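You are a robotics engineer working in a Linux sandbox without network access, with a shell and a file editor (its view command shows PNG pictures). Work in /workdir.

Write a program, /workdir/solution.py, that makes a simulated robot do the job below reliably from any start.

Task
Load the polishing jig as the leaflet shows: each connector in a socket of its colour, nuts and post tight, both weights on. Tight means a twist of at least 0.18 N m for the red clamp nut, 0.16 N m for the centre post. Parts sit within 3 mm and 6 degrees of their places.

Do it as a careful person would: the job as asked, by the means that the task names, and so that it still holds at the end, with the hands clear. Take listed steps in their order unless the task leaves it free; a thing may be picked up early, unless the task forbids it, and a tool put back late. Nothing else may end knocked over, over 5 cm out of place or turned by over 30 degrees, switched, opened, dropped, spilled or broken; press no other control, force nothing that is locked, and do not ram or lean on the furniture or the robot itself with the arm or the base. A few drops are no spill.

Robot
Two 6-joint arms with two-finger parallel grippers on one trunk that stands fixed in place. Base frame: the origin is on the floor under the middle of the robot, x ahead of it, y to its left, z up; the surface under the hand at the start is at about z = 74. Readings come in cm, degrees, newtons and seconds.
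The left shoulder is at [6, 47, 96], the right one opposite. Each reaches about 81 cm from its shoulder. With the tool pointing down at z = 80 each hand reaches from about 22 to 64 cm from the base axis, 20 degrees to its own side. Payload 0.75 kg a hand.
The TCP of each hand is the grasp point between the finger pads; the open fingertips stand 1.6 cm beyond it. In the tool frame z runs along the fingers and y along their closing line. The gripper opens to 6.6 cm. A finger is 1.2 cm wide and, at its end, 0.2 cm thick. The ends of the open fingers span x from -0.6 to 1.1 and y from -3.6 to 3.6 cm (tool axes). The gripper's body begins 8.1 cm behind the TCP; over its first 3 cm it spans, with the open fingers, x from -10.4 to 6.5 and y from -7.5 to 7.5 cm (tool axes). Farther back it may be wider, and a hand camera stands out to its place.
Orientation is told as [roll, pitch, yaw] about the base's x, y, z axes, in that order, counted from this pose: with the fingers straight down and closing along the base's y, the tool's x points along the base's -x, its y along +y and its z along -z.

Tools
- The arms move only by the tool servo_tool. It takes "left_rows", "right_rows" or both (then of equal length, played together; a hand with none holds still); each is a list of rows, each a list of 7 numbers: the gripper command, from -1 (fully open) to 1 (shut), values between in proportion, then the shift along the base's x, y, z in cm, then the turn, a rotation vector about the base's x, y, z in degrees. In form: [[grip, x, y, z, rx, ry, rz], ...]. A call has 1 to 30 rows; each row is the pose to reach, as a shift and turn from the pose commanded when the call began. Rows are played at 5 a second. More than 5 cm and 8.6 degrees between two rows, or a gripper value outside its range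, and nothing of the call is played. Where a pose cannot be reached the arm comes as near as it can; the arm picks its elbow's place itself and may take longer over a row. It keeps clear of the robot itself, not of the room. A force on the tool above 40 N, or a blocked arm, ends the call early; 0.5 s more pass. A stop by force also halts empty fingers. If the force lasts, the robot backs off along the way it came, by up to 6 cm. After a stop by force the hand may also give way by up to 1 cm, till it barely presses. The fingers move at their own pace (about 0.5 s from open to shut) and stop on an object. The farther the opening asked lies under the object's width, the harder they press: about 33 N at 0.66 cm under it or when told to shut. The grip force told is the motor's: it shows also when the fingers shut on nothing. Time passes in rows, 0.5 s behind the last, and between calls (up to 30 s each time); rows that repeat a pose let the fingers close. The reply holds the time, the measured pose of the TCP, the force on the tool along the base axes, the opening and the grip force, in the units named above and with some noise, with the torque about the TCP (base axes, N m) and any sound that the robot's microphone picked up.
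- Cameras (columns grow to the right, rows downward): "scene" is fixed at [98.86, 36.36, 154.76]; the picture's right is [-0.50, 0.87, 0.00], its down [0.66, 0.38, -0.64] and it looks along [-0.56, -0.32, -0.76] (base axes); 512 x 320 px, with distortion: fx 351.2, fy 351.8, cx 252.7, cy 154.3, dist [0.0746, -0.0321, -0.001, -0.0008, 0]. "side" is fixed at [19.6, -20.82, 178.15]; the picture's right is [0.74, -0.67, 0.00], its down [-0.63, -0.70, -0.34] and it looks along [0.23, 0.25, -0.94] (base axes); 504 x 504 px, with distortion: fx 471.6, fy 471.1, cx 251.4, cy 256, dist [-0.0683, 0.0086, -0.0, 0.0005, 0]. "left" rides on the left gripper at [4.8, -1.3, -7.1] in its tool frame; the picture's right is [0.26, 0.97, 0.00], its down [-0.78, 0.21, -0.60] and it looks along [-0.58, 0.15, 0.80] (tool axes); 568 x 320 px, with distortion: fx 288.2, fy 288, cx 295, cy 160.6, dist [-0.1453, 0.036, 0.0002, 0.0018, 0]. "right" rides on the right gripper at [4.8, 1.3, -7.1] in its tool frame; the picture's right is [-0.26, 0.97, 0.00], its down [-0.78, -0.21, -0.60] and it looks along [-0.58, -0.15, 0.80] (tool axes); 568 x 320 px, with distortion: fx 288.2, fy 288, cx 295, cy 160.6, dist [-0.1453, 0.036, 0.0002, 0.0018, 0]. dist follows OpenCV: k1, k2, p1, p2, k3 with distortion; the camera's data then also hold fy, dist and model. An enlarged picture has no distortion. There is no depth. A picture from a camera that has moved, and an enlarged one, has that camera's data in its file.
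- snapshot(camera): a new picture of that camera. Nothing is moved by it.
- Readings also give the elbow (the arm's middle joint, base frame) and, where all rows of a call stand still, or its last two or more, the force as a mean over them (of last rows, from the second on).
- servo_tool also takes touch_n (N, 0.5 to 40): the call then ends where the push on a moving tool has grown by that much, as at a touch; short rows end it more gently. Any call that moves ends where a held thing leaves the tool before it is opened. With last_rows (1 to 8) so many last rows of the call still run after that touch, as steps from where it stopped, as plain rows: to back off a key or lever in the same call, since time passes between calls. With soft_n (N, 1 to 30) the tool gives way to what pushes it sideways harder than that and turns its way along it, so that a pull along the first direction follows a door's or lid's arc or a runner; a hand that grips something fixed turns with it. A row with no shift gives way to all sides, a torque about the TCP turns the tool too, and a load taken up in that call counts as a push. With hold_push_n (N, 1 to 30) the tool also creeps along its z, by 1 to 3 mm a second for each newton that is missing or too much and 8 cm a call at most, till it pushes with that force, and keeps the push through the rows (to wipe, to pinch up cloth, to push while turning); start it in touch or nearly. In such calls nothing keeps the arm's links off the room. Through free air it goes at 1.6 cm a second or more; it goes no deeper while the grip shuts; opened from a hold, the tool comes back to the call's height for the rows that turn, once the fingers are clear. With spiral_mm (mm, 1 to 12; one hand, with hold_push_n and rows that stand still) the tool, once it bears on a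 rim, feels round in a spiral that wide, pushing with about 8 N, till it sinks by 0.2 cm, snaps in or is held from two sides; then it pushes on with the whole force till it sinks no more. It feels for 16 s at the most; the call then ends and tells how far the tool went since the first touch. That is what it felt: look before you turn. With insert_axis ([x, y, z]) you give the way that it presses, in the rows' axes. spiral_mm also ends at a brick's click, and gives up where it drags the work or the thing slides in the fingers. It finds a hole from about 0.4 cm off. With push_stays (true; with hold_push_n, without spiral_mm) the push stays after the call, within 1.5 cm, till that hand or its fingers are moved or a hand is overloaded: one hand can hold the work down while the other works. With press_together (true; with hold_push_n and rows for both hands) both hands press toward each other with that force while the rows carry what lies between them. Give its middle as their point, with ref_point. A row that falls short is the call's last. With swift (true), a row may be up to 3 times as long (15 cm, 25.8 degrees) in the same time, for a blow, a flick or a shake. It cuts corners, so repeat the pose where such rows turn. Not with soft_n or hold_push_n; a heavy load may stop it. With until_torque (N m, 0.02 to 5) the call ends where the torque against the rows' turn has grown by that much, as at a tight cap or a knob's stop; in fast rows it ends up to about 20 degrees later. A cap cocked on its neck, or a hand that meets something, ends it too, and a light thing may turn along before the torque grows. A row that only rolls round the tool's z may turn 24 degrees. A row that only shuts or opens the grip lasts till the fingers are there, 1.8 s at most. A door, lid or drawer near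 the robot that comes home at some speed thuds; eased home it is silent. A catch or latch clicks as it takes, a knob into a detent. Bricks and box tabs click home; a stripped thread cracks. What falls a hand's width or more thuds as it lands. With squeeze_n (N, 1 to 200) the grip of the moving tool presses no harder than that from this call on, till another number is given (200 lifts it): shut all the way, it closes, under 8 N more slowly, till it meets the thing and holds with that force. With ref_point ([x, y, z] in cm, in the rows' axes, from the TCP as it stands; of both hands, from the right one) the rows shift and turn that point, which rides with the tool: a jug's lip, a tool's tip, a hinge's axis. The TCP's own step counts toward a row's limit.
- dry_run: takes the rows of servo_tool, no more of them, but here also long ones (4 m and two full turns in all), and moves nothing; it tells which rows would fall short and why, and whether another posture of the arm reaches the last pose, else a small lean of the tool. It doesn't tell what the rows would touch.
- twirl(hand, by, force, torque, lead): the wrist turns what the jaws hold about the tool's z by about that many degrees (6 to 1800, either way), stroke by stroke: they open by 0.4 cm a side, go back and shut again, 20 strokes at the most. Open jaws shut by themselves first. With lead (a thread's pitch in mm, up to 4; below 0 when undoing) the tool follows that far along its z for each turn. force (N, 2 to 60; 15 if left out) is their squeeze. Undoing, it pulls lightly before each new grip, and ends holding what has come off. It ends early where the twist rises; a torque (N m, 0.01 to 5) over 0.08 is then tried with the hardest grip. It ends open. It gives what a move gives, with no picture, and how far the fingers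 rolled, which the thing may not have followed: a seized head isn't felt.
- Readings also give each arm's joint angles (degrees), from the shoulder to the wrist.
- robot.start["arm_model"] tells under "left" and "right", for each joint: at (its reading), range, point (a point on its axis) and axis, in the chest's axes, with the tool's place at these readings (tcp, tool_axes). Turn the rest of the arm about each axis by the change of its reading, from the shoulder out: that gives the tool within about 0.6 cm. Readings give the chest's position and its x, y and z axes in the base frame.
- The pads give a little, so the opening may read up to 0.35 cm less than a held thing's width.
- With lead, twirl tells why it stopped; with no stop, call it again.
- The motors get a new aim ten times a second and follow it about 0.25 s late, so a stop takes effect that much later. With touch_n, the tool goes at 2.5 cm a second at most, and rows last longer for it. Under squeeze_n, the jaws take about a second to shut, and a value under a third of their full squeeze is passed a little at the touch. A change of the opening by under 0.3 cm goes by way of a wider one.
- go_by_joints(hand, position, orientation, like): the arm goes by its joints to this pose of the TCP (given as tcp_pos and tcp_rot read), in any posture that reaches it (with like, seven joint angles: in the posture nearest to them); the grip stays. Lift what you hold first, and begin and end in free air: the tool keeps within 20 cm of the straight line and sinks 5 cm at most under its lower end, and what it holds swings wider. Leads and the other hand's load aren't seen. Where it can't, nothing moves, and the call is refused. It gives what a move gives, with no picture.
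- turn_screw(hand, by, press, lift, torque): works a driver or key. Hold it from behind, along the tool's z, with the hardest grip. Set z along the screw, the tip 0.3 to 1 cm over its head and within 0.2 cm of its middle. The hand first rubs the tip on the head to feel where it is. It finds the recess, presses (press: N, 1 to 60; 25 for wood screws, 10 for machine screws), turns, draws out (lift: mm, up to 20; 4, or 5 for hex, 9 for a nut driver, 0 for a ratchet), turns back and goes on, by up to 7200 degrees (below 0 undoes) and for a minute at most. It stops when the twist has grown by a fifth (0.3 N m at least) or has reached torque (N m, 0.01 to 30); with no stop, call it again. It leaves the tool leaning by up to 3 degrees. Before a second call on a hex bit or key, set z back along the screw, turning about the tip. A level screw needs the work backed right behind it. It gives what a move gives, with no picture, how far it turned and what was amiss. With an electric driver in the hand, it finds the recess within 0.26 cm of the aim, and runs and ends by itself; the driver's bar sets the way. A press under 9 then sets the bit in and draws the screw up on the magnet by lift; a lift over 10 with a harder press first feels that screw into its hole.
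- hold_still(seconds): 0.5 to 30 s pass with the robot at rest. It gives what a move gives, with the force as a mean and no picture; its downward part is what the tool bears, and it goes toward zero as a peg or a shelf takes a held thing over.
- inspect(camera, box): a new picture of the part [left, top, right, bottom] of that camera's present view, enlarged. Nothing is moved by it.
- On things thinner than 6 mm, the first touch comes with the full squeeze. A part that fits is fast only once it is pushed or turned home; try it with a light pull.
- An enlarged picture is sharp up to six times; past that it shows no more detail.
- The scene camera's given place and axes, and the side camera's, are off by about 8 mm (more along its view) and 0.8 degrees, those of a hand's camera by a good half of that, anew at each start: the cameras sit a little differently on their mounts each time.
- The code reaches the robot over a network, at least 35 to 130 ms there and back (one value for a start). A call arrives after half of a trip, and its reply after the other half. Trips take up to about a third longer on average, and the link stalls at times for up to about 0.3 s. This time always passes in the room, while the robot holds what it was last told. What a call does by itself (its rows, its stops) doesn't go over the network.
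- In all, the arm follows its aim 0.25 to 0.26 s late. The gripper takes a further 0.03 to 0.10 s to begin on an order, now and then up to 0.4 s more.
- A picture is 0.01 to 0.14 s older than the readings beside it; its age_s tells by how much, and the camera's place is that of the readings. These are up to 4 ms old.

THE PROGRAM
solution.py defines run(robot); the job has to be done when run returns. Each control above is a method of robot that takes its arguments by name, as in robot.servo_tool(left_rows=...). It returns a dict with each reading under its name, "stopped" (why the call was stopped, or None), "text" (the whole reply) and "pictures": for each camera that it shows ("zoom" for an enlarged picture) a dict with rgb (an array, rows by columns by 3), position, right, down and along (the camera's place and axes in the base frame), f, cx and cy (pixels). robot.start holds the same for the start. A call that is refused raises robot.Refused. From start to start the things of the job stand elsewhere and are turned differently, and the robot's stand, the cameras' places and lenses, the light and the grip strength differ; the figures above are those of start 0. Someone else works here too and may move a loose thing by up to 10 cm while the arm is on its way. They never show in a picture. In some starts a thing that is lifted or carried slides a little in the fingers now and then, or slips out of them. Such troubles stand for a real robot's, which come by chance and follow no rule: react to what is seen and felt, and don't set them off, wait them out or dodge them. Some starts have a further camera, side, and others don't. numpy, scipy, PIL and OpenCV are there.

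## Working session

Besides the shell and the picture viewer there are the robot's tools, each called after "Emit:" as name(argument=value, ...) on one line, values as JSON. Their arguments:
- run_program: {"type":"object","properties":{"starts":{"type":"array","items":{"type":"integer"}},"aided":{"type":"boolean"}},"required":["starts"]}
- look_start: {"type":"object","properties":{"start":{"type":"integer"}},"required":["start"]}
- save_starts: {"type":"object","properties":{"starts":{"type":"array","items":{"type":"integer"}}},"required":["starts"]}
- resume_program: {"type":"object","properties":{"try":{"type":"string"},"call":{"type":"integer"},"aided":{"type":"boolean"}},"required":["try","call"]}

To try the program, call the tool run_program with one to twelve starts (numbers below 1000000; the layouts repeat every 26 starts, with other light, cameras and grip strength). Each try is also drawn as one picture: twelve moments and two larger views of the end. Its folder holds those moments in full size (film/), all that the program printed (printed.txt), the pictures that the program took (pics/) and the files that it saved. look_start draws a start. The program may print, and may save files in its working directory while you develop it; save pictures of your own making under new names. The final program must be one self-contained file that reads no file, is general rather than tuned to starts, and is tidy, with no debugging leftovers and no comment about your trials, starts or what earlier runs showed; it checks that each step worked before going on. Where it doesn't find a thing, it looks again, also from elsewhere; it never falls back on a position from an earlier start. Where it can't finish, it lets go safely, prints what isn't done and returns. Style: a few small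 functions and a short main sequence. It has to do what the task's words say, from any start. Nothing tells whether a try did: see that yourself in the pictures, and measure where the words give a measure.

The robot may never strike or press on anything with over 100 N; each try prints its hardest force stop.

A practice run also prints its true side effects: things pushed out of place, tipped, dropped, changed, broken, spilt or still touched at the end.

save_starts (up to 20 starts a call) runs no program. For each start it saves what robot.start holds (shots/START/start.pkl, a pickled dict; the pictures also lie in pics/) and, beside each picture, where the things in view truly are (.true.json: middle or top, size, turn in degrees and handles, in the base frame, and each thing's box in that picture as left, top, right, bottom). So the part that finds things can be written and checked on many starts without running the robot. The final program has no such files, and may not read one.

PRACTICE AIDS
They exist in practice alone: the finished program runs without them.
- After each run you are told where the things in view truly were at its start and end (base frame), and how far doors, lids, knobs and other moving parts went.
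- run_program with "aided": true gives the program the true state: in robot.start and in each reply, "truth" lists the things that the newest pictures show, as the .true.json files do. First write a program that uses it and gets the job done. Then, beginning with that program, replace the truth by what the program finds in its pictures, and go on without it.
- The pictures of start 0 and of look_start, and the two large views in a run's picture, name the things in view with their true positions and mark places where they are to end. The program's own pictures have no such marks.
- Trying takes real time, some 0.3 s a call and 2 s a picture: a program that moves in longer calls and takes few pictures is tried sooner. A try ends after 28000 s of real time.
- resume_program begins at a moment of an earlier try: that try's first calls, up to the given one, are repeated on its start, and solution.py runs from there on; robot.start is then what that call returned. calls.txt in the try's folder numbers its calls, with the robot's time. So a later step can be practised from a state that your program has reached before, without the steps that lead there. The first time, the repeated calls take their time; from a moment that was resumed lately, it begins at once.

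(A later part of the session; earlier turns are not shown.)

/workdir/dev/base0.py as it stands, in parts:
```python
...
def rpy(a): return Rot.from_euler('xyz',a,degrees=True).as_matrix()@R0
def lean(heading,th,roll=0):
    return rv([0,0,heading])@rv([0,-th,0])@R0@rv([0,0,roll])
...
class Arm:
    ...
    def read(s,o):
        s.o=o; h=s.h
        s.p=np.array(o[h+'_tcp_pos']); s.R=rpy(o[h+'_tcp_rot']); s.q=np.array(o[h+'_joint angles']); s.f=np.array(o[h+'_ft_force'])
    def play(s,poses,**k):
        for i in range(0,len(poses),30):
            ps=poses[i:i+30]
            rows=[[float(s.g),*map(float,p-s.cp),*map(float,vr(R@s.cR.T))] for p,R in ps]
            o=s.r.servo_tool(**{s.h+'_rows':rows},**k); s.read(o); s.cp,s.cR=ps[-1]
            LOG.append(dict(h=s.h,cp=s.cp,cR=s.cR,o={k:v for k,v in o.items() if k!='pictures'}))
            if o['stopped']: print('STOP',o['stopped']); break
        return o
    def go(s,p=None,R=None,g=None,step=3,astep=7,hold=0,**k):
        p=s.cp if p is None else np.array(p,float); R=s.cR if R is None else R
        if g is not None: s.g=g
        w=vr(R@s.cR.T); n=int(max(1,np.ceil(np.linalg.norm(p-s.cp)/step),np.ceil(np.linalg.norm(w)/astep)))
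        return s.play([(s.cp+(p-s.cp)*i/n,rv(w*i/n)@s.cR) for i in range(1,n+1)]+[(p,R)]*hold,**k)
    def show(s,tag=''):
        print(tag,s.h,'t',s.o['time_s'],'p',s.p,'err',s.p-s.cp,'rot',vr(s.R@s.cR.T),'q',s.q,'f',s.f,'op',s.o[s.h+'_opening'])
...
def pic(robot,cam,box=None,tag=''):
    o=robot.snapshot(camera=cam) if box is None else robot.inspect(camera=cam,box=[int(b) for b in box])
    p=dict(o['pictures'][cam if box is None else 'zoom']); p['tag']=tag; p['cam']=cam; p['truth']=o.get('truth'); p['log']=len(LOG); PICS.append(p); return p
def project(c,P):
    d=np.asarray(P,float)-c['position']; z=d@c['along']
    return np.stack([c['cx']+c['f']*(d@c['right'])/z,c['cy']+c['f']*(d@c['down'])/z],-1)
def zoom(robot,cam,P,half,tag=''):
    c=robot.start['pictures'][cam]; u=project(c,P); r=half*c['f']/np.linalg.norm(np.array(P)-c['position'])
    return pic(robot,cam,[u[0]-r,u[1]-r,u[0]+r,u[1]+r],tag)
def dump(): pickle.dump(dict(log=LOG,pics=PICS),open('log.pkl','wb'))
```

```bash
cd /workdir; ls runs/005_start0 runs/005_start0/pics | tr '\n' ' '; sed -n 17,85p runs/005_start0/printed.txt | sed -e 's/left t [0-9.]* //' -e 's/op 6.6//' -e 's/p \[[^]]*\] //' | cut -c1-130 | awk 'NR<6 || NR%2==0'
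```

```text
runs/005_start0: calls.txt film film.png log.pkl pics printed.txt solution.py  runs/005_start0/pics: 000_left.json 000_left.png 000_right.json 000_right.png 000_scene.json 000_scene.png 000_side.json 000_side.png 074_left.json 074_left.png 075_zoom.json 075_zoom.png 078_left.json 078_left.png 080_left.json 080_left.png 084_left.json 084_left.png 086_left.json 086_left.png 088_left.json 088_left.png right_elbow: [13.39, -33.91, 122.59]
left joints allow a turn about the tool's z of: [210.0, -140.0]
chest position: [-0.01, 0.02, 96.0]
chest axes: [[1.0, 0.0, 0.0], [0.0, 1.0, 0.0], [0.0, 0.0, 1.0]] [] ['stopped', 'text', 'time_s', 'left_tcp_pos', 'left_tcp_rot', '
 right t 2.6 err [-0.07  0.21  0.15] rot [-0.4  0.7  0.1] q [ 45.4  -7.9   0.  100.6   0.   88.8  45.3] f [2.5 4.6 2.2] 
 err [ 0.01 -0.12  0.57] rot [-0.4 -0.6 -0.1] q [27.8 20.7  0.  95.8  0.1 63.5 27.7] f [ 0.9 -0.6  1.3] 
ax0 0.1 err [-0.07 -0.04  0.41] rot [-0.3 -0.5  0. ] q [27.7 20.8  0.  96.   0.1 63.3 27.6] f [-0.4  0.3  1. ] 
ax0 0.1 err [-0.27 -0.01  0.38] rot [-0.3 -0.5  0. ] q [27.7 20.9  0.  96.   0.1 63.3 27.6] f [-2.   1.4  0. ] 
ax0 0.1 err [-0.38  0.08  0.2 ] rot [-0.2 -0.3  0. ] q [27.5 21.2  0.  95.8  0.1 63.4 27.4] f [-4.8  2.1  0.1] 
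ax0 0.1 err [-0.4   0.05  0.24] rot [-0.2 -0.2  0. ] q [27.5 21.5  0.  95.3  0.1 63.6 27.4] f [-4.8  1.5  0.6] 
ax0 -0.1 err [-0.31  0.14  0.22] rot [-0.2 -0.2  0. ] q [27.3 21.6  0.  95.1  0.1 63.7 27.2] f [-3.2  1.6  0.5] 
ax0 -0.1 err [-0.15  0.15  0.17] rot [-0.1 -0.1  0. ] q [27.3 21.6  0.  95.2  0.1 63.7 27.2] f [ 2.1 -1.4  0.6] 
ax0 -0.1 err [-0.16  0.22 -0.09] rot [0.  0.1 0. ] q [27.3 21.7  0.  95.7  0.1 63.4 27.2] f [ 3.2 -0.8  0.4] 
ax0 -0.1 err [-0.09  0.21 -0.2 ] rot [ 0.1  0.3 -0. ] q [27.4 21.6  0.  95.9  0.1 63.4 27.3] f [ 4.  -1.8 -0.2] 
ax0 -0.1 err [-0.19  0.23 -0.45] rot [ 0.2  0.6 -0. ] q [27.6 21.6  0.  96.6  0.1 63.2 27.5] f [ 4.4 -1.5  0. ] 
ax0 -0.1 err [-0.4   0.29 -0.79] rot [ 0.5   1.   -0.01] q [27.8 21.6  0.  97.4  0.1 62.9 27.7] f [ 4.8 -2.6  0.2] 
ax1 0.1 err [-0.38  0.15 -0.82] rot [ 0.5   1.1  -0.01] q [27.9 21.6  0.  97.5  0.1 62.8 27.8] f [ 4.4 -2.2 -1.7] 
ax1 0.1 err [-0.37  0.07 -0.84] rot [ 0.5   1.1  -0.01] q [27.8 21.5  0.  97.6  0.1 62.7 27.6] f [ 5.3 -2.7 -0.7] 
ax1 0.1 err [-0.31  0.07 -0.82] rot [ 0.5   1.1  -0.01] q [27.5 21.4  0.  97.7  0.1 62.7 27.4] f [ 4.8 -2.5 -0.4] 
ax1 0.1 err [-0.4   0.04 -0.8 ] rot [ 0.5   1.1  -0.01] q [27.3 21.2  0.  98.1  0.1 62.7 27.2] f [ 4.6 -2.6 -0.5] 
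ax1 -0.1 err [-0.37  0.14 -0.84] rot [ 0.5   1.1  -0.01] q [27.2 21.1  0.  98.2  0.1 62.6 27.1] f [ 4.3 -2.4 -1.2] 
ax1 -0.1 err [-0.38  0.33 -0.82] rot [ 0.4   1.1  -0.01] q [27.2 21.1  0.  98.2  0.1 62.5 27.1] f [-0.7  0.5 -2.5] 
ax1 -0.1 err [-0.42  0.38 -0.76] rot [ 0.4   1.   -0.01] q [27.4 21.1  0.  98.2  0.1 62.6 27.3] f [-0.8  0.8 -1.6] 
ax1 -0.1 err [-0.46  0.4  -0.71] rot [ 0.4   1.   -0.01] q [27.6 21.1  0.  98.1  0.2 62.6 27.5] f [-1.8  1.  -3.1] 
ax1 -0.1 err [-0.55  0.33 -0.64] rot [ 0.4   0.9  -0.01] q [28.  21.   0.  98.   0.2 62.6 27.9] f [-1.9  0.9 -2. ] 
ax1 -0.1 err [-0.5   0.24 -0.47] rot [ 0.2  0.6 -0. ] q [28.3 21.   0.  97.6  0.2 62.7 28.2] f [-3.1  1.7 -1.1] 
ax2 0.1 err [-0.46  0.28 -0.49] rot [ 0.2  0.6 -0. ] q [28.4 21.   0.  97.4  0.2 62.8 28.2] f [-2.1  2.2 -1.3] 
ax2 0.1 err [-0.44  0.27 -0.61] rot [ 0.2  0.6 -0.1] q [28.4 21.   0.  97.3  0.2 63.1 28.2] f [-2.6  0.9 -1.7] 
ax2 0.1 err [-0.53  0.31 -0.77] rot [ 0.4   0.9  -0.11] q [28.4 21.   0.  97.2  0.2 63.5 28.2] f [-1.   0.2 -1.4] 
ax2 0.1 err [-0.45  0.25 -0.79] rot [ 0.4   0.9  -0.11] q [28.4 21.   0.  96.9  0.2 63.8 28.2] f [-1.3  0.8 -2.7] 
ax2 -0.1 err [-0.44  0.24 -0.72] rot [ 0.4   0.9  -0.11] q [28.4 20.9  0.  96.8  0.2 64.  28.2] f [-0.3  0.  -1.1] 
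ax2 -0.1 err [-0.4   0.22 -0.49] rot [ 0.3   0.8  -0.11] q [28.4 20.9  0.  96.7  0.2 63.9 28.2] f [ 1.1 -1.  -0.1] 
ax2 -0.1 err [-0.3   0.17 -0.3 ] rot [ 0.1  0.5 -0.1] q [28.4 20.9  0.  96.7  0.2 63.6 28.2] f [ 1.3 -1.4  0.2] 
ax2 -0.1 err [-0.17  0.09 -0.12] rot [-0.1  0.1 -0.1] q [28.4 20.9  0.  96.7  0.2 63.1 28.2] f [1.9 0.2 0.9] 
ax2 -0.1 err [-0.18  0.09  0.05] rot [-0.1  0.1 -0.1] q [28.4 20.9  0.  96.8  0.2 63.1 28.2] f [ 1.7 -1.3  0.5] 
ax2 -0.1 err [-0.14  0.05  0.23] rot [-0.2 -0.1 -0.1] q [28.4 20.9  0.  96.9  0.2 62.7 28.2] f [ 2.1 -1.   1.5] 
42.96789574623108
```

```bash
cd /workdir; cat > dev/mont.py <<'E'
import sys,pickle,cv2,numpy as np
def mont(ims,cols,out,size=None):
    w,h=size or (max(i.shape[1] for i in ims),max(i.shape[0] for i in ims))
    def fit(i):
        k=min(w/i.shape[1],h/i.shape[0]); i=cv2.resize(i,None,fx=k,fy=k,interpolation=cv2.INTER_AREA if k<1 else cv2.INTER_CUBIC) if abs(k-1)>1e-3 else i
        o=np.zeros((h,w,3),np.uint8); o[:i.shape[0],:i.shape[1]]=i[:h,:w]; return o
    ims=[fit(i) for i in ims]
    while len(ims)%cols: ims.append(np.zeros_like(ims[0]))
    cv2.imwrite(out,np.vstack([np.hstack(ims[i:i+cols]) for i in range(0,len(ims),cols)])[...,::-1])
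if __name__=='__main__':
    d=pickle.load(open(sys.argv[1]+'/log.pkl','rb'))
    idx=eval(sys.argv[2]); g=float(sys.argv[4]) if len(sys.argv)>4 else 1
    ims=[(255*(d['pics'][i]['rgb']/255.)**g).astype(np.uint8) for i in idx]
    mont(ims,int(sys.argv[3]),'tmp/m.png')
E
python3 dev/mont.py runs/005_start0 "[0,1,2,3,5,6]" 2 0.7
```

```text
(no output)
```

View /workdir/tmp/m.png

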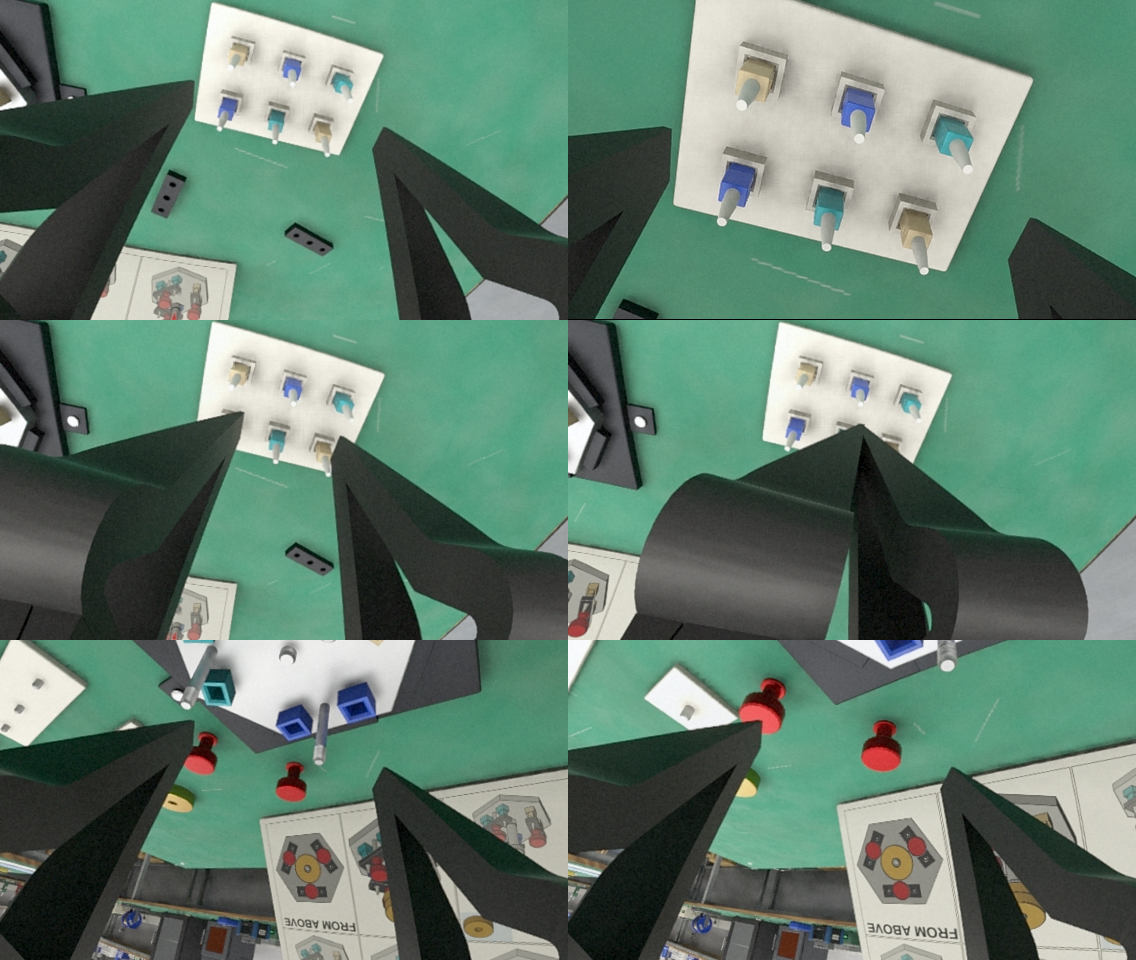

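```bash
cd /workdir; cat > dev/kin.py <<'E'
def Rx(a): a=np.radians(a); c,s=np.cos(a),np.sin(a); return np.array([[1,0,0],[0,c,-s],[0,s,c]])
def Ry(a): a=np.radians(a); c,s=np.cos(a),np.sin(a); return np.array([[c,0,s],[0,1,0],[-s,0,c]])
def Rz(a): a=np.radians(a); c,s=np.cos(a),np.sin(a); return np.array([[c,-s,0],[s,c,0],[0,0,1]])
SG={'left':-1,'right':1}
LT=19.97
def fk(h,q):
    s=SG[h]; S=np.array([6,-47*s,96.]); A=Rz(s*q[0])
    w=S+A@Ry(q[1])@[6,0,30]+A@Ry(q[1]+q[2])@[0,0,30]
    R=A@Ry(q[1]+q[2])@Rz(s*q[3])@Ry(q[4])@Rz(s*q[5])
    return w+R[:,2]*LT,R
def ik(h,p,R):
    s=SG[h]; S=np.array([6,-47*s,96.]); w=p-R[:,2]*LT-S
    a=np.degrees(np.arctan2(w[1],w[0])); r=np.hypot(w[0],w[1]); d=np.hypot(r,w[2]); U=np.hypot(6,30); o=np.degrees(np.arctan2(6,30))
    e=np.degrees(np.arccos(np.clip((d*d-U*U-900)/(60*U),-1,1)))
    q2=np.degrees(np.arctan2(r,w[2])-np.arctan2(30*np.sin(np.radians(e)),U+30*np.cos(np.radians(e))))-o; q3=e+o
    M=(Rz(a)@Ry(q2+q3)).T@R
    q5=np.degrees(np.arccos(np.clip(M[2,2],-1,1))); q4=np.degrees(np.arctan2(M[1,2],M[0,2])); q6=np.degrees(np.arctan2(M[2,1],-M[2,0]))
    return np.array([s*a,q2,q3,s*q4,q5,s*q6])
E
cat > tmp/an.py <<'E'
exec(open('dev/base0.py').read()); exec(open('dev/kin.py').read())
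import matplotlib; matplotlib.use('Agg'); import matplotlib.pyplot as plt
d=pickle.load(open('runs/005_start0/log.pkl','rb'))['log']
d=[x for x in d if x['h']=='left']
Q=np.array([ik('left',np.array(x['o']['left_tcp_pos']),rpy(x['o']['left_tcp_rot'])) for x in d])
J=np.array([np.delete(x['o']['left_joint angles'],2) for x in d])
C=np.array([ik('left',x['cp'],x['cR']) for x in d])
print((Q-J).mean(0),(Q-J).std(0))
E=np.array([fk('left',j)[0]-x['o']['left_tcp_pos'] for j,x in zip(J,d)]); print(E.mean(0),E.std(0))
f,a=plt.subplots(3,2,figsize=(14,9))
for j in range(6):
    x=a.flat[j]; x.plot(C[1:65,j],'.-'); x.plot(Q[1:65,j],'.-'); x.plot(J[1:65,j],'x'); x.grid()
plt.tight_layout(); plt.savefig('tmp/p.png',dpi=75)
E
python3 tmp/an.py; pip list 2>/dev/null | tr '\n' ' ' | tr -s ' '
```

```text
Traceback (most recent call last):
  File "/workdir/tmp/an.py", line 2, in <module>
    import matplotlib; matplotlib.use('Agg'); import matplotlib.pyplot as plt
    ^^^^^^^^^^^^^^^^^
ModuleNotFoundError: No module named 'matplotlib'
```

```bash
cd /workdir; python3 -m pip list 2>/dev/null | tr '\n' ' ' | tr -s ' '; which gcc g++; python3 --version; cat > dev/plot.py <<'E'
import numpy as np, cv2
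COL=[(200,0,0),(0,0,220),(0,150,0),(0,140,220),(160,0,160),(120,120,0),(0,0,0),(128,128,128)]
def panel(series,w=600,h=260,title='',line=True):
    im=np.full((h,w,3),255,np.uint8)
    S=[(np.arange(len(s)),np.asarray(s,float)) if not isinstance(s,tuple) else (np.asarray(s[0],float),np.asarray(s[1],float)) for s in series]
    x0=min(np.nanmin(s[0]) for s in S); x1=max(np.nanmax(s[0]) for s in S)+1e-9; y0=min(np.nanmin(s[1]) for s in S); y1=max(np.nanmax(s[1]) for s in S)+1e-9
    X=lambda x:(55+(x-x0)/(x1-x0)*(w-65)); Y=lambda y:(h-20-(y-y0)/(y1-y0)*(h-35))
    def ticks(a,b):
        st=10**np.floor(np.log10((b-a)/3)); st*=5 if (b-a)/st>20 else 2 if (b-a)/st>8 else 1
        return np.arange(np.ceil(a/st)*st,b,st)
    for y in ticks(y0,y1): cv2.line(im,(55,int(Y(y))),(w,int(Y(y))),(220,)*3); cv2.putText(im,f'{y:.4g}' if abs(y)>1e-9 else '0',(2,int(Y(y))+4),0,0.4,(0,0,0))
    for x in ticks(x0,x1): cv2.line(im,(int(X(x)),0),(int(X(x)),h-20),(220,)*3); cv2.putText(im,f'{x:.4g}' if abs(x)>1e-9 else '0',(int(X(x))-8,h-5),0,0.4,(0,0,0))
    for (x,y),c in zip(S,COL*5):
        ok=np.isfinite(y); P=np.c_[X(x[ok]),Y(y[ok])].round().astype(np.int32)
        if line: cv2.polylines(im,[P],False,c,1,cv2.LINE_AA)
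        for p in P: cv2.circle(im,tuple(map(int,p)),2,c,-1)
    cv2.putText(im,title,(60,12),0,0.45,(0,0,0)); return im
def save(ps,cols=2,out='tmp/p.png'):
    ps=list(ps)
    while len(ps)%cols: ps.append(np.full_like(ps[0],255))
    cv2.imwrite(out,np.vstack([np.hstack(ps[i:i+cols]) for i in range(0,len(ps),cols)]))
E
sed -i -e '/matplotlib/d' -e '/^f,a=/,$d' tmp/an.py; cat >> tmp/an.py <<'E'
exec(open('dev/plot.py').read())
save([panel([C[1:65,j],Q[1:65,j],J[1:65,j]],title=f'j{j}') for j in range(6)])
E
python3 tmp/an.py
```

```text
Python 3.13.15
[ 0.02 -0.08  0.13 -0.02 -0.07  0.06] [0.03 0.04 0.06 0.05 0.06 0.05]
[ 0.03 -0.01 -0.  ] [0.02 0.02 0.03]which: no gcc in (/usr/local/sbin:/usr/local/bin:/usr/sbin:/usr/bin:/sbin:/bin)
which: no g++ in (/usr/local/sbin:/usr/local/bin:/usr/sbin:/usr/bin:/sbin:/bin)
```

View /workdir/tmp/p.png

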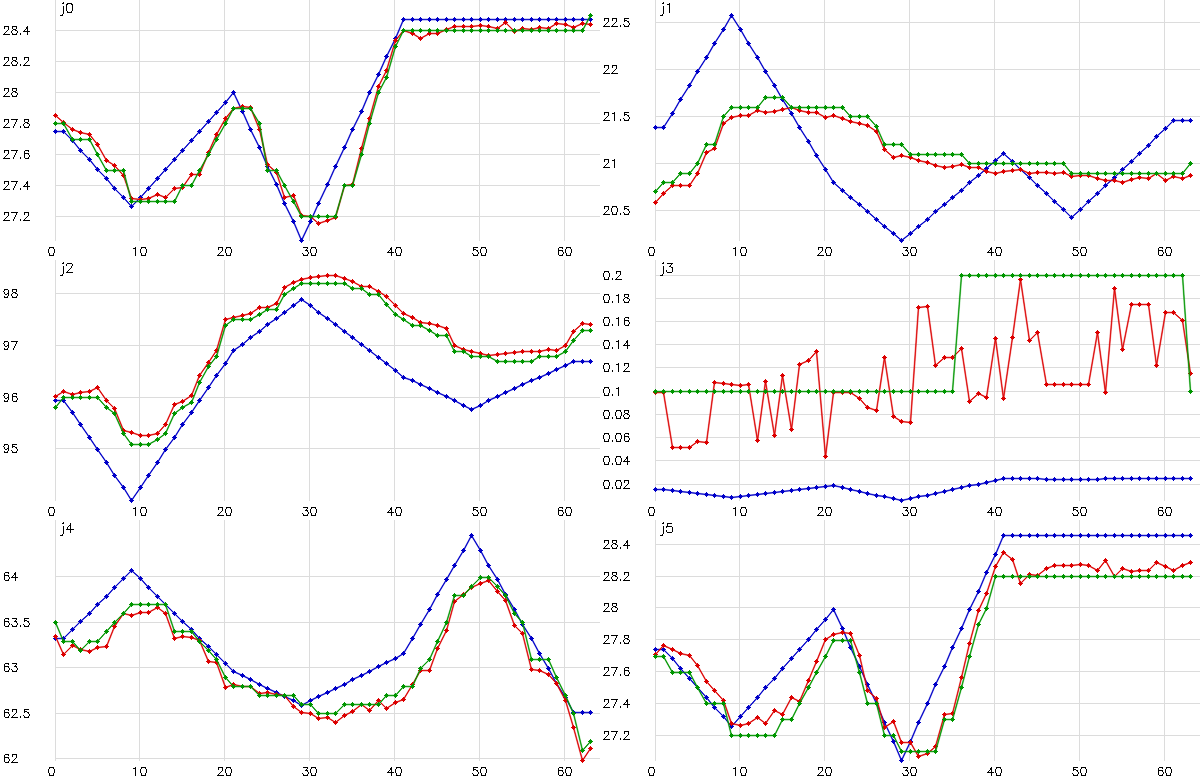

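```bash
cd /workdir; sed -i 's/\[6,0,30\]/[5.955,0,30]/; s/np.hypot(6,30)/np.hypot(5.955,30)/; s/np.arctan2(6,30)/np.arctan2(5.955,30)/' dev/kin.py
cat >> dev/base0.py <<'E'
def cam_of(A):
    sy=-1 if A.h=='left' else 1
    al=np.array([-.58,-.153*sy,.80]); ri=np.array([-.256*sy,.967,0]); dn=np.cross(al,ri)
    return dict(position=A.p+A.R@[4.8,1.3*sy,-7.1],along=A.R@al,right=A.R@ri,down=A.R@dn,f=288.2,cx=295,cy=160.6)
def hzoom(robot,A,P,half,tag='',by=None):
    c=cam_of(A); u=project(c,P); r=half*c['f']/np.linalg.norm(np.array(P)-c['position'])
    b=np.clip([u[0]-r,u[1]-r,u[0]+r,u[1]+r],0,[568,320,568,320])
    return pic(robot,A.h,b,tag)
def aim(A,P,heading,th,d,roll=0,**k):
    R=lean(heading,th,roll); return A.go(np.array(P)-R@[-.58*d*0.55,0,d],R,**k)
E
cat > dev/e2.py <<'E'
def run(robot):
    L=Arm(robot,'left'); Rr=Arm(robot,'right')
    J=np.array([51,2,77.]); K=np.array([46.1,27.7,76.5])
    Rr.go([28,-30,105])
    for hd,th,d in [(-20,0,8),(-20,25,8),(-70,25,8),(20,25,8),(-30,40,7)]:
        aim(L,K,hd,th,d); pic(robot,'left',tag='rack'); hzoom(robot,L,K,4,'rack')
    L.go([42,15,95],lean(-45,10))
    for hd,th,d in [(-45,15,9),(-45,35,8),(-15,35,8),(-75,35,8)]:
        aim(L,J,hd,th,d); pic(robot,'left',tag='jig'); hzoom(robot,L,J,5,'jig')
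    L.go([42,15,98],lean(-45,10))
    B=np.array([59.2,19.3,74.4])
    for hd,th,d in [(-30,10,5),(-30,30,5)]:
        aim(L,B,hd,th,d); hzoom(robot,L,B,3.5,'bar')
    L.go([35,35,100],lean(0,0))
    N=np.array([43.1,-34.7,75.5]); W=np.array([53.3,-37.1,74.7]); P=np.array([34.7,-21.3,80.]);
    Rr.go([35,-38,98])
    for hd,th,d in [(20,0,5),(20,35,5)]:
        aim(Rr,N,hd,th,d); hzoom(robot,Rr,N,2.2,'nut')
    for hd,th,d in [(10,0,5),(10,35,5)]:
        aim(Rr,W,hd,th,d); hzoom(robot,Rr,W,3,'w')
    Rr.go([30,-36,95],lean(60,20))
    for hd,th,d in [(60,20,14),(60,45,13)]:
        aim(Rr,P,hd,th,d); hzoom(robot,Rr,P,7,'post'); hzoom(robot,Rr,P+[0,0,3.5],3,'post');  hzoom(robot,Rr,P-[0,0,4.5],2,'post')
    Rr.go([30,-30,100],lean(0,0))
    Rr.go([40,-10,105],lean(0,0)); 
    # gripper from the scene camera, seen square on
    c=robot.start['pictures']['scene']; v=Rr.cp-c['position']; v/=np.linalg.norm(v)
    z=np.array([0.5,0.2,-1]); z-=v*(z@v); z/=np.linalg.norm(z)
    for y in (np.cross(z,v),v,-v):
        R=np.c_[np.cross(y,z),y,z]
        if y is v or (y@v)<-.5: 
            if np.cross(y,z)@[0,1,0]<0: continue
        Rr.go(R=R); Rr.show()
        zoom(robot,'scene',Rr.p-Rr.R[:,2]*7,14,'grip'); zoom(robot,'scene',Rr.p-Rr.R[:,2]*3,7,'grip')
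    for h,A in (('left',L),('right',Rr)):
        A.go([38,25*(1 if h=='left' else -1),95],lean(0,0))
        for g in (-1,-.5,0,.5,.75,1):
            A.go(g=g,hold=4); pic(robot,h,[160,50,420,200],tag=f'fing {A.o[h+"_opening"]}')
    dump()
E
cat dev/base0.py dev/kin.py dev/e2.py > solution.py
```

```text
(no output)
```

Emit:
run_program(starts=[0])

```text
start 0: the program crashed; ended at 21 s after 26 calls; force stops 1, the hardest at 40 N; side effects: jig blue is still touched; picture: runs/006_start0/film.png
truly, at the start (base frame, cm): blue stub connector middle [44.1, 27.7, 76.9], turned -92.0 degrees; blue stub connector middle [48.0, 24.0, 76.9], turned -92.0 degrees; clamp bar middle [26.8, 18.7, 74.4], turned -125.0 degrees; beige stub connector middle [44.0, 24.1, 76.9], turned -92.0 degrees; beige stub connector middle [48.2, 31.2, 76.9], turned -92.0 degrees; clamp bar middle [62.1, 34.4, 74.4], turned -115.0 degrees; teal stub connector middle [44.2, 31.3, 76.9], turned -92.0 degrees; teal stub connector middle [48.1, 27.6, 76.9], turned -92.0 degrees; clamp bar middle [59.2, 19.3, 74.4], turned 163.0 degrees; ring weight middle [61.5, -21.2, 74.7], turned -85.0 degrees; ring weight middle [53.3, -37.1, 74.7], turned 66.0 degrees; red clamp nut middle [61.9, -4.7, 75.4], turned 28.0 degrees; red clamp nut middle [43.1, -34.7, 75.4], turned -76.0 degrees; red clamp nut middle [55.7, -9.3, 75.4], turned -154.0 degrees; centre post middle [34.7, -21.3, 79.8], turned -75.0 degrees; connector rack middle [46.1, 27.7, 74.7], turned -92.0 degrees
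truly, at the end (base frame, cm): blue stub connector middle [41.9, 24.6, 76.9], turned -83.0 degrees; blue stub connector middle [46.5, 21.9, 76.9], turned -85.0 degrees; clamp bar middle [26.8, 18.7, 74.4], turned -125.0 degrees; beige stub connector middle [42.5, 21.5, 76.9], turned -85.0 degrees; beige stub connector middle [45.9, 29.0, 76.9], turned -85.0 degrees; clamp bar middle [62.1, 34.4, 74.4], turned -115.0 degrees; teal stub connector middle [41.9, 28.6, 76.9], turned -85.0 degrees; teal stub connector middle [46.2, 25.4, 76.9], turned -83.0 degrees; clamp bar middle [59.2, 19.3, 74.4], turned 163.0 degrees; ring weight middle [61.5, -21.2, 74.7], turned -85.0 degrees; ring weight middle [53.3, -37.1, 74.7], turned 66.0 degrees; red clamp nut middle [61.9, -4.7, 75.4], turned 28.0 degrees; red clamp nut middle [43.1, -34.7, 75.4], turned -76.0 degrees; red clamp nut middle [55.7, -9.3, 75.4], turned -154.0 degrees; centre post middle [34.7, -21.3, 79.8], turned -75.0 degrees; connector rack middle [44.2, 25.2, 74.7], turned -85.0 degrees
STOP stopped in row 5 (left hand): the force on the tool passed its limit at 40 N (the readings are from after the stop); the commanded pose is now the measured one
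Traceback (most recent call last):
  File "solution.py", line 79, in run
    aim(L,J,hd,th,d); pic(robot,'left',tag='jig'); hzoom(robot,L,J,5,'jig')
                                                   ~~~~~^^^^^^^^^^^^^^^^^^^
  File "solution.py", line 50, in hzoom
    return pic(robot,A.h,b,tag)
  File "solution.py", line 34, in pic
    o=robot.snapshot(camera=cam) if box is None else robot.inspect(camera=cam,box=[int(b) for b in box])
                                                     ~~~~~~~~~~~~~^^^^^^^^^^^^^^^^^^^^^^^^^^^^^^^^^^^^^^
Refused: the box must be [left, top, right, bottom]
```

```bash
cd /workdir; r=$(ls -d runs/* | tail -1); echo $r; python3 dev/mont.py $r "[1,3,9,11,13,15,18,19,20,21,22,23]" 3 0.8
```

```text
runs/006_start0Traceback (most recent call last):
  File "/workdir/dev/mont.py", line 11, in <module>
    d=pickle.load(open(sys.argv[1]+'/log.pkl','rb'))
                  ~~~~^^^^^^^^^^^^^^^^^^^^^^^^^^^^^
FileNotFoundError: [Errno 2] No such file or directory: 'runs/006_start0/log.pkl'
```

View /workdir/tmp/m.png

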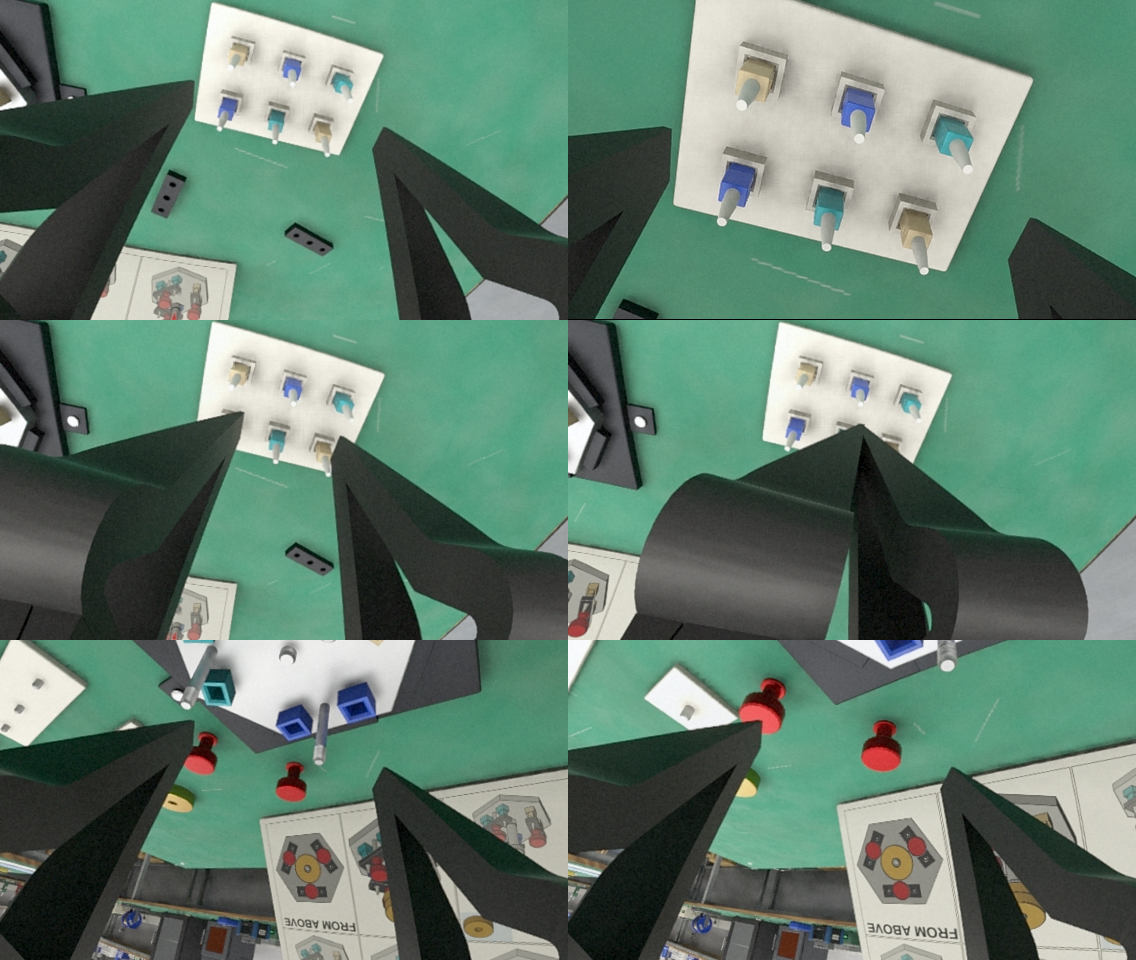

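```bash
cd /workdir; python3 - <<'E'
s=open('dev/base0.py').read()
s=s[:s.index('def aim')]+'''def aim(A,P,heading,th,z,roll=0,**k):
    R=lean(heading,th,roll); d=(z-P[2])/np.cos(np.radians(th)); return A.go(np.array(P)-R@[0,0,d],R,**k)
'''
open('dev/base0.py','w').write(s)
s=open('dev/e2.py').read()
s=s.replace("[(-20,0,8),(-20,25,8),(-70,25,8),(20,25,8),(-30,40,7)]","[(-20,0,84),(-20,25,83),(-70,25,83),(20,25,83),(-30,40,83)]")
s=s.replace("[(-45,15,9),(-45,35,8),(-15,35,8),(-75,35,8)]","[(-45,15,86),(-45,35,85),(-15,35,85),(-75,35,85)]")
s=s.replace("[(-30,10,5),(-30,30,5)]","[(-30,10,82),(-60,30,83)]")
s=s.replace("[(20,0,5),(20,35,5)]","[(20,0,81),(20,35,80.5)]").replace("[(10,0,5),(10,35,5)]","[(10,0,80),(10,25,80)]")
s=s.replace("[(60,20,14),(60,45,13)]","[(60,20,92),(60,45,89)]")
s=s.replace("Rr.go([30,-36,95],lean(60,20))","Rr.go([45,-38,97]);Rr.go([30,-36,97],lean(60,20))")
s=s.replace("def run(robot):","def run(robot):\n    try: run1(robot)\n    finally: dump()\ndef run1(robot):")
open('dev/e2.py','w').write(s)
E
cat dev/base0.py dev/kin.py dev/e2.py > solution.py; rm tmp/m.png
```

```text
(no output)
```

Emit:
run_program(starts=[0], aided=true)

```text
start 0: the program crashed; ended at 22 s after 26 calls; force stops 1, the hardest at 40 N; side effects: jig blue is still touched; jig rack is still touched; jig beige is still touched; picture: runs/007_start0/film.png
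truly, at the start (base frame, cm): blue stub connector middle [44.1, 27.7, 76.9], turned -92.0 degrees; blue stub connector middle [48.0, 24.0, 76.9], turned -92.0 degrees; clamp bar middle [26.8, 18.7, 74.4], turned -125.0 degrees; beige stub connector middle [44.0, 24.1, 76.9], turned -92.0 degrees; beige stub connector middle [48.2, 31.2, 76.9], turned -92.0 degrees; clamp bar middle [62.1, 34.4, 74.4], turned -115.0 degrees; teal stub connector middle [44.2, 31.3, 76.9], turned -92.0 degrees; teal stub connector middle [48.1, 27.6, 76.9], turned -92.0 degrees; clamp bar middle [59.2, 19.3, 74.4], turned 163.0 degrees; ring weight middle [61.5, -21.2, 74.7], turned -85.0 degrees; ring weight middle [53.3, -37.1, 74.7], turned 66.0 degrees; red clamp nut middle [61.9, -4.7, 75.4], turned 28.0 degrees; red clamp nut middle [43.1, -34.7, 75.4], turned -76.0 degrees; red clamp nut middle [55.7, -9.3, 75.4], turned -154.0 degrees; centre post middle [34.7, -21.3, 79.8], turned -75.0 degrees; connector rack middle [46.1, 27.7, 74.7], turned -92.0 degrees
truly, at the end (base frame, cm): blue stub connector middle [41.6, 25.8, 76.9], turned -95.0 degrees; blue stub connector middle [44.9, 21.4, 77.0], turned -94.0 degrees; clamp bar middle [26.8, 18.7, 74.4], turned -125.0 degrees; beige stub connector middle [41.3, 22.1, 76.9], turned -94.0 degrees; beige stub connector middle [45.9, 29.1, 76.9], turned -95.0 degrees; clamp bar middle [62.1, 34.4, 74.4], turned -115.0 degrees; teal stub connector middle [41.9, 29.4, 76.9], turned -95.0 degrees; teal stub connector middle [44.7, 23.4, 75.4], turned 86.0 degrees; clamp bar middle [59.2, 19.3, 74.4], turned 163.0 degrees; ring weight middle [61.5, -21.2, 74.7], turned -85.0 degrees; ring weight middle [53.3, -37.1, 74.7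], turned 66.0 degrees; red clamp nut middle [61.9, -4.7, 75.4], turned 28.0 degrees; red clamp nut middle [43.1, -34.7, 75.4], turned -76.0 degrees; red clamp nut middle [55.7, -9.3, 75.4], turned -154.0 degrees; centre post middle [34.7, -21.3, 79.8], turned -75.0 degrees; connector rack middle [43.6, 25.6, 74.7], turned -94.0 degrees
STOP stopped in row 6 (left hand): the force on the tool passed its limit at 40 N (the readings are from after the stop); the commanded pose is now the measured one
Traceback (most recent call last):
  File "solution.py", line 72, in run
    try: run1(robot)
         ~~~~^^^^^^^
  File "solution.py", line 82, in run1
    aim(L,J,hd,th,d); pic(robot,'left',tag='jig'); hzoom(robot,L,J,5,'jig')
                                                   ~~~~~^^^^^^^^^^^^^^^^^^^
  File "solution.py", line 50, in hzoom
    return pic(robot,A.h,b,tag)
  File "solution.py", line 34, in pic
    o=robot.snapshot(camera=cam) if box is None else robot.inspect(camera=cam,box=[int(b) for b in box])
                                                     ~~~~~~~~~~~~~^^^^^^^^^^^^^^^^^^^^^^^^^^^^^^^^^^^^^^
Refused: the box must be [left, top, right, bottom]
```

```bash
cd /workdir; r=$(ls -d runs/* | tail -1); echo $r; python3 dev/mont.py $r "[1,3,9,11,13,15,18,19,20,21,22,23]" 3 0.8
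```

```text
runs/007_start0Traceback (most recent call last):
  File "/workdir/dev/mont.py", line 13, in <module>
    ims=[(255*(d['pics'][i]['rgb']/255.)**g).astype(np.uint8) for i in idx]
               ~~~~~~~~~^^^
IndexError: list index out of range
```

View /workdir/tmp/m.png

```text
The path /workdir/tmp/m.png does not exist. Please provide a valid path.
```

```bash
cd /workdir; cat runs/007_start0/calls.txt | cut -c1-200 | tail -12; python3 - <<'E'
exec(open('dev/base0.py').read())
d=pickle.load(open('runs/007_start0/log.pkl','rb'))
for x in d['log']:
    o=x['o'];h=x['h']; print(h,x['cp'],o[h+'_tcp_pos'],o[h+'_tcp_rot'],o[h+'_joint angles'],o[h+'_ft_force'])
E
```

```text
14 15.0 s servo_tool
15 15.1 s snapshot
16 15.2 s inspect
17 16.2 s servo_tool
18 18.3 s servo_tool
19 18.4 s snapshot
20 18.5 s inspect
21 19.6 s servo_tool
22 19.7 s snapshot
23 19.8 s inspect
24 21.4 s servo_tool
25 21.5 s snapshot
right [ 28. -30. 105.] [28.12, -29.75, 105.24] [-0.8, 1.0, 0.1] [38.0, -14.0, 0.0, 106.5, 0.0, 88.8, 37.9] [3.7, 2.5, 1.8]
left [46.1 27.7 84. ] [45.89, 28.06, 84.64] [-0.4, -0.3, -19.8] [25.2, 26.0, 0.0, 95.6, 0.5, 58.1, 5.1] [-1.7, 0.0, 0.6]
left [43.25 28.74 83.  ] [43.15, 29.12, 82.34] [-0.2, -23.4, -20.0] [26.9, 15.4, 0.0, 123.7, -8.4, 17.9, 14.3] [4.3, -1.2, -2.0]
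left [45.06 30.55 83.  ] [44.51, 30.68, 83.31] [-1.3, -25.4, -69.7] [12.7, 19.2, 0.0, 115.3, 36.9, 38.2, -85.3] [-4.7, 0.2, 0.6]
left [43.25 26.66 83.  ] [42.87, 27.01, 83.3] [0.2, -25.3, 19.4] [38.4, 19.1, 0.0, 115.4, -36.7, 37.4, 85.8] [-3.8, 3.2, 0.9]
left [41.38 30.43 83.  ] [41.23, 30.17, 82.61] [0.2, -37.3, -25.3] [25.8, 11.1, 0.0, 138.2, -175.5, 6.7, 175.9] [3.3, -1.6, -2.5]
left [42. 15. 95.] [40.88, 29.62, 83.05] [0.6, -35.4, -26.8] [26.8, 10.0, 0.0, 137.0, -164.7, 2.4, 164.7] [-2.0, -0.3, -3.1]
left [49.29  3.71 86.  ] [48.55, 18.57, 75.36] [-1.1, -41.3, -25.7] [36.0, 37.3, 0.0, 112.3, -151.7, 12.0, 159.9] [5.5, -2.8, 0.9]
left [47.04  5.96 85.  ] [47.73, 19.29, 75.46] [-3.5, -47.3, -23.6] [35.7, 37.4, 0.0, 117.9, -166.2, 23.0, 175.4] [1.0, -1.1, -0.2]
left [45.59  3.45 85.  ] [46.77, 17.28, 75.73] [-2.3, -48.0, 5.2] [49.4, 41.1, 0.0, 107.5, -94.5, 35.7, 137.7] [0.3, 3.9, 4.4]
```

View /workdir/runs/007_start0/film.png

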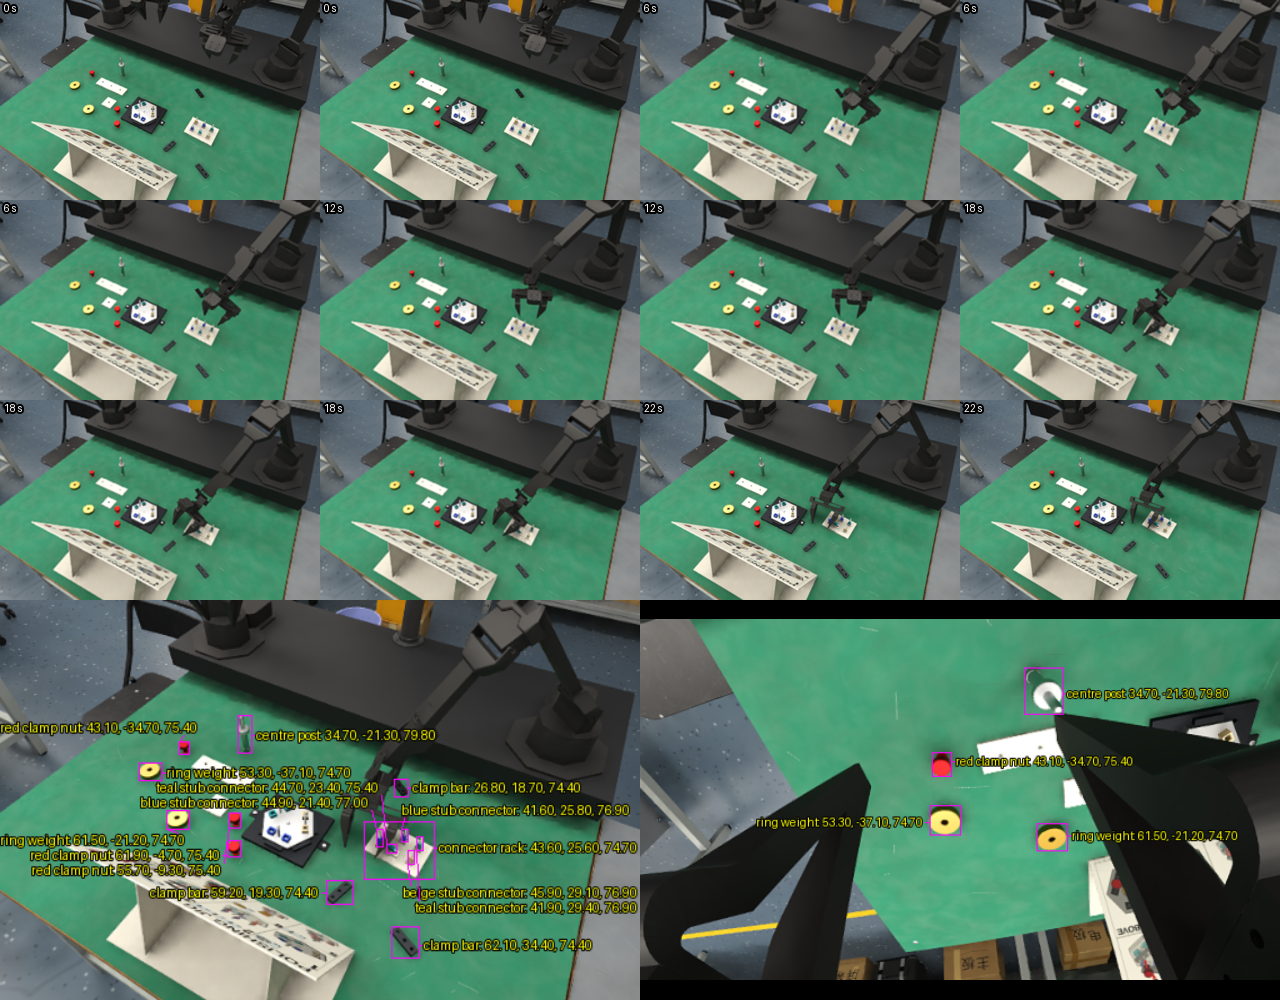

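```bash
cd /workdir; python3 - <<'E'
exec(open('dev/base0.py').read())
d=pickle.load(open('runs/007_start0/log.pkl','rb'))
for x in d['log'][5:8]:
    o=x['o']; print([l for l in o['text'].split('\n') if not l.startswith(('left_','right_','chest'))], o['stopped'], [k for k in o if not k.startswith(('left_','right_','chest'))])
E
```

```text
['time_s: 15.0', 'left hand out of reach, approached as far as the arm can: row 8 (row 8: joint 4, 6 at its end (1 is at the shoulder); short by 0.4 cm and 5.0 degrees)', "left joints allow a turn about the tool's z of: [350.0, 0.0]"] None ['stopped', 'text', 'time_s', 'left hand out of reach, approached as far as the arm can', "left joints allow a turn about the tool's z of", 'truth']
['time_s: 16.2', "left hand out of reach, approached as far as the arm can: row 1 (row 1: the arm can't take that pose from this posture; short by 1.7 cm and 3.0 degrees)", "left joints allow a turn about the tool's z of: [350.0, -40.0]"] None ['stopped', 'text', 'time_s', 'left hand out of reach, approached as far as the arm can', "left joints allow a turn about the tool's z of", 'truth']
['time_s: 18.3', "left joints allow a turn about the tool's z of: [330.0, -20.0]", 'stops so far: 1, the hardest at 40 N', 'stopped in row 6 (left hand): the force on the tool passed its limit at 40 N (the readings are from after the stop); the commanded pose is now the measured one'] stopped in row 6 (left hand): the force on the tool passed its limit at 40 N (the readings are from after the stop); the commanded pose is now the measured one ['stopped', 'text', 'time_s', "left joints allow a turn about the tool's z of", 'stops so far', 'stopped in row 6 (left hand)', 'truth']
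```

```bash
cd /workdir; python3 - <<'E'
s=open('dev/base0.py').read()
s=s.replace("            if o['stopped']: print('STOP',o['stopped']); break","            if o['stopped'] or 'out of reach' in o['text']: raise RuntimeError(o['text'])")
s=s.replace("    def show(",'''    def goj(s,p,R,**k):
        a=ik(s.h,s.cp,s.cR); b=ik(s.h,np.array(p,float),R)
        if b[4]<12 or abs(b[3])>160 or abs(b[5])>170 or b[1]>68 or b[2]<20: print('skip',p,b); return False
        n=int(max(np.abs(b-a).max()/3.5,1))+1
        s.play([fk(s.h,a+(b-a)*i/n) for i in range(1,n+1)],**k); return True
    def show(''')
s=s.replace("return A.go(np.array(P)-R@[0,0,d],R,**k)","return A.goj(np.array(P)-R@[0,0,d],R,**k)")
open('dev/base0.py','w').write(s)
s=open('dev/e2.py').read()
s=s.replace("(-30,40,83)","(-80,38,83.5)").replace("(60,45,89)","(85,40,90)").replace("[(20,0,81),(20,35,80.5)]","[(20,0,81),(-20,35,81)]")
s=s.replace("Rr.go(R=R); Rr.show()","Rr.goj(Rr.cp,R); Rr.show()").replace("Rr.go([30,-36,97],lean(60,20))","Rr.goj([30,-36,97],lean(60,10))").replace("Rr.go([30,-30,100],lean(0,0))","Rr.goj([30,-30,100],lean(0,0))").replace("A.go([38,25*","A.goj([38,25*")
s=s.replace("L.go([42,15,9","L.goj([42,15,9").replace("Rr.go([45,-38,97])","Rr.goj([45,-38,97],lean(0,0))").replace("L.go([35,35","L.goj([35,35")
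open('dev/e2.py','w').write(s)
E
cat dev/base0.py dev/kin.py dev/e2.py > solution.py
```

```text
(no output)
```

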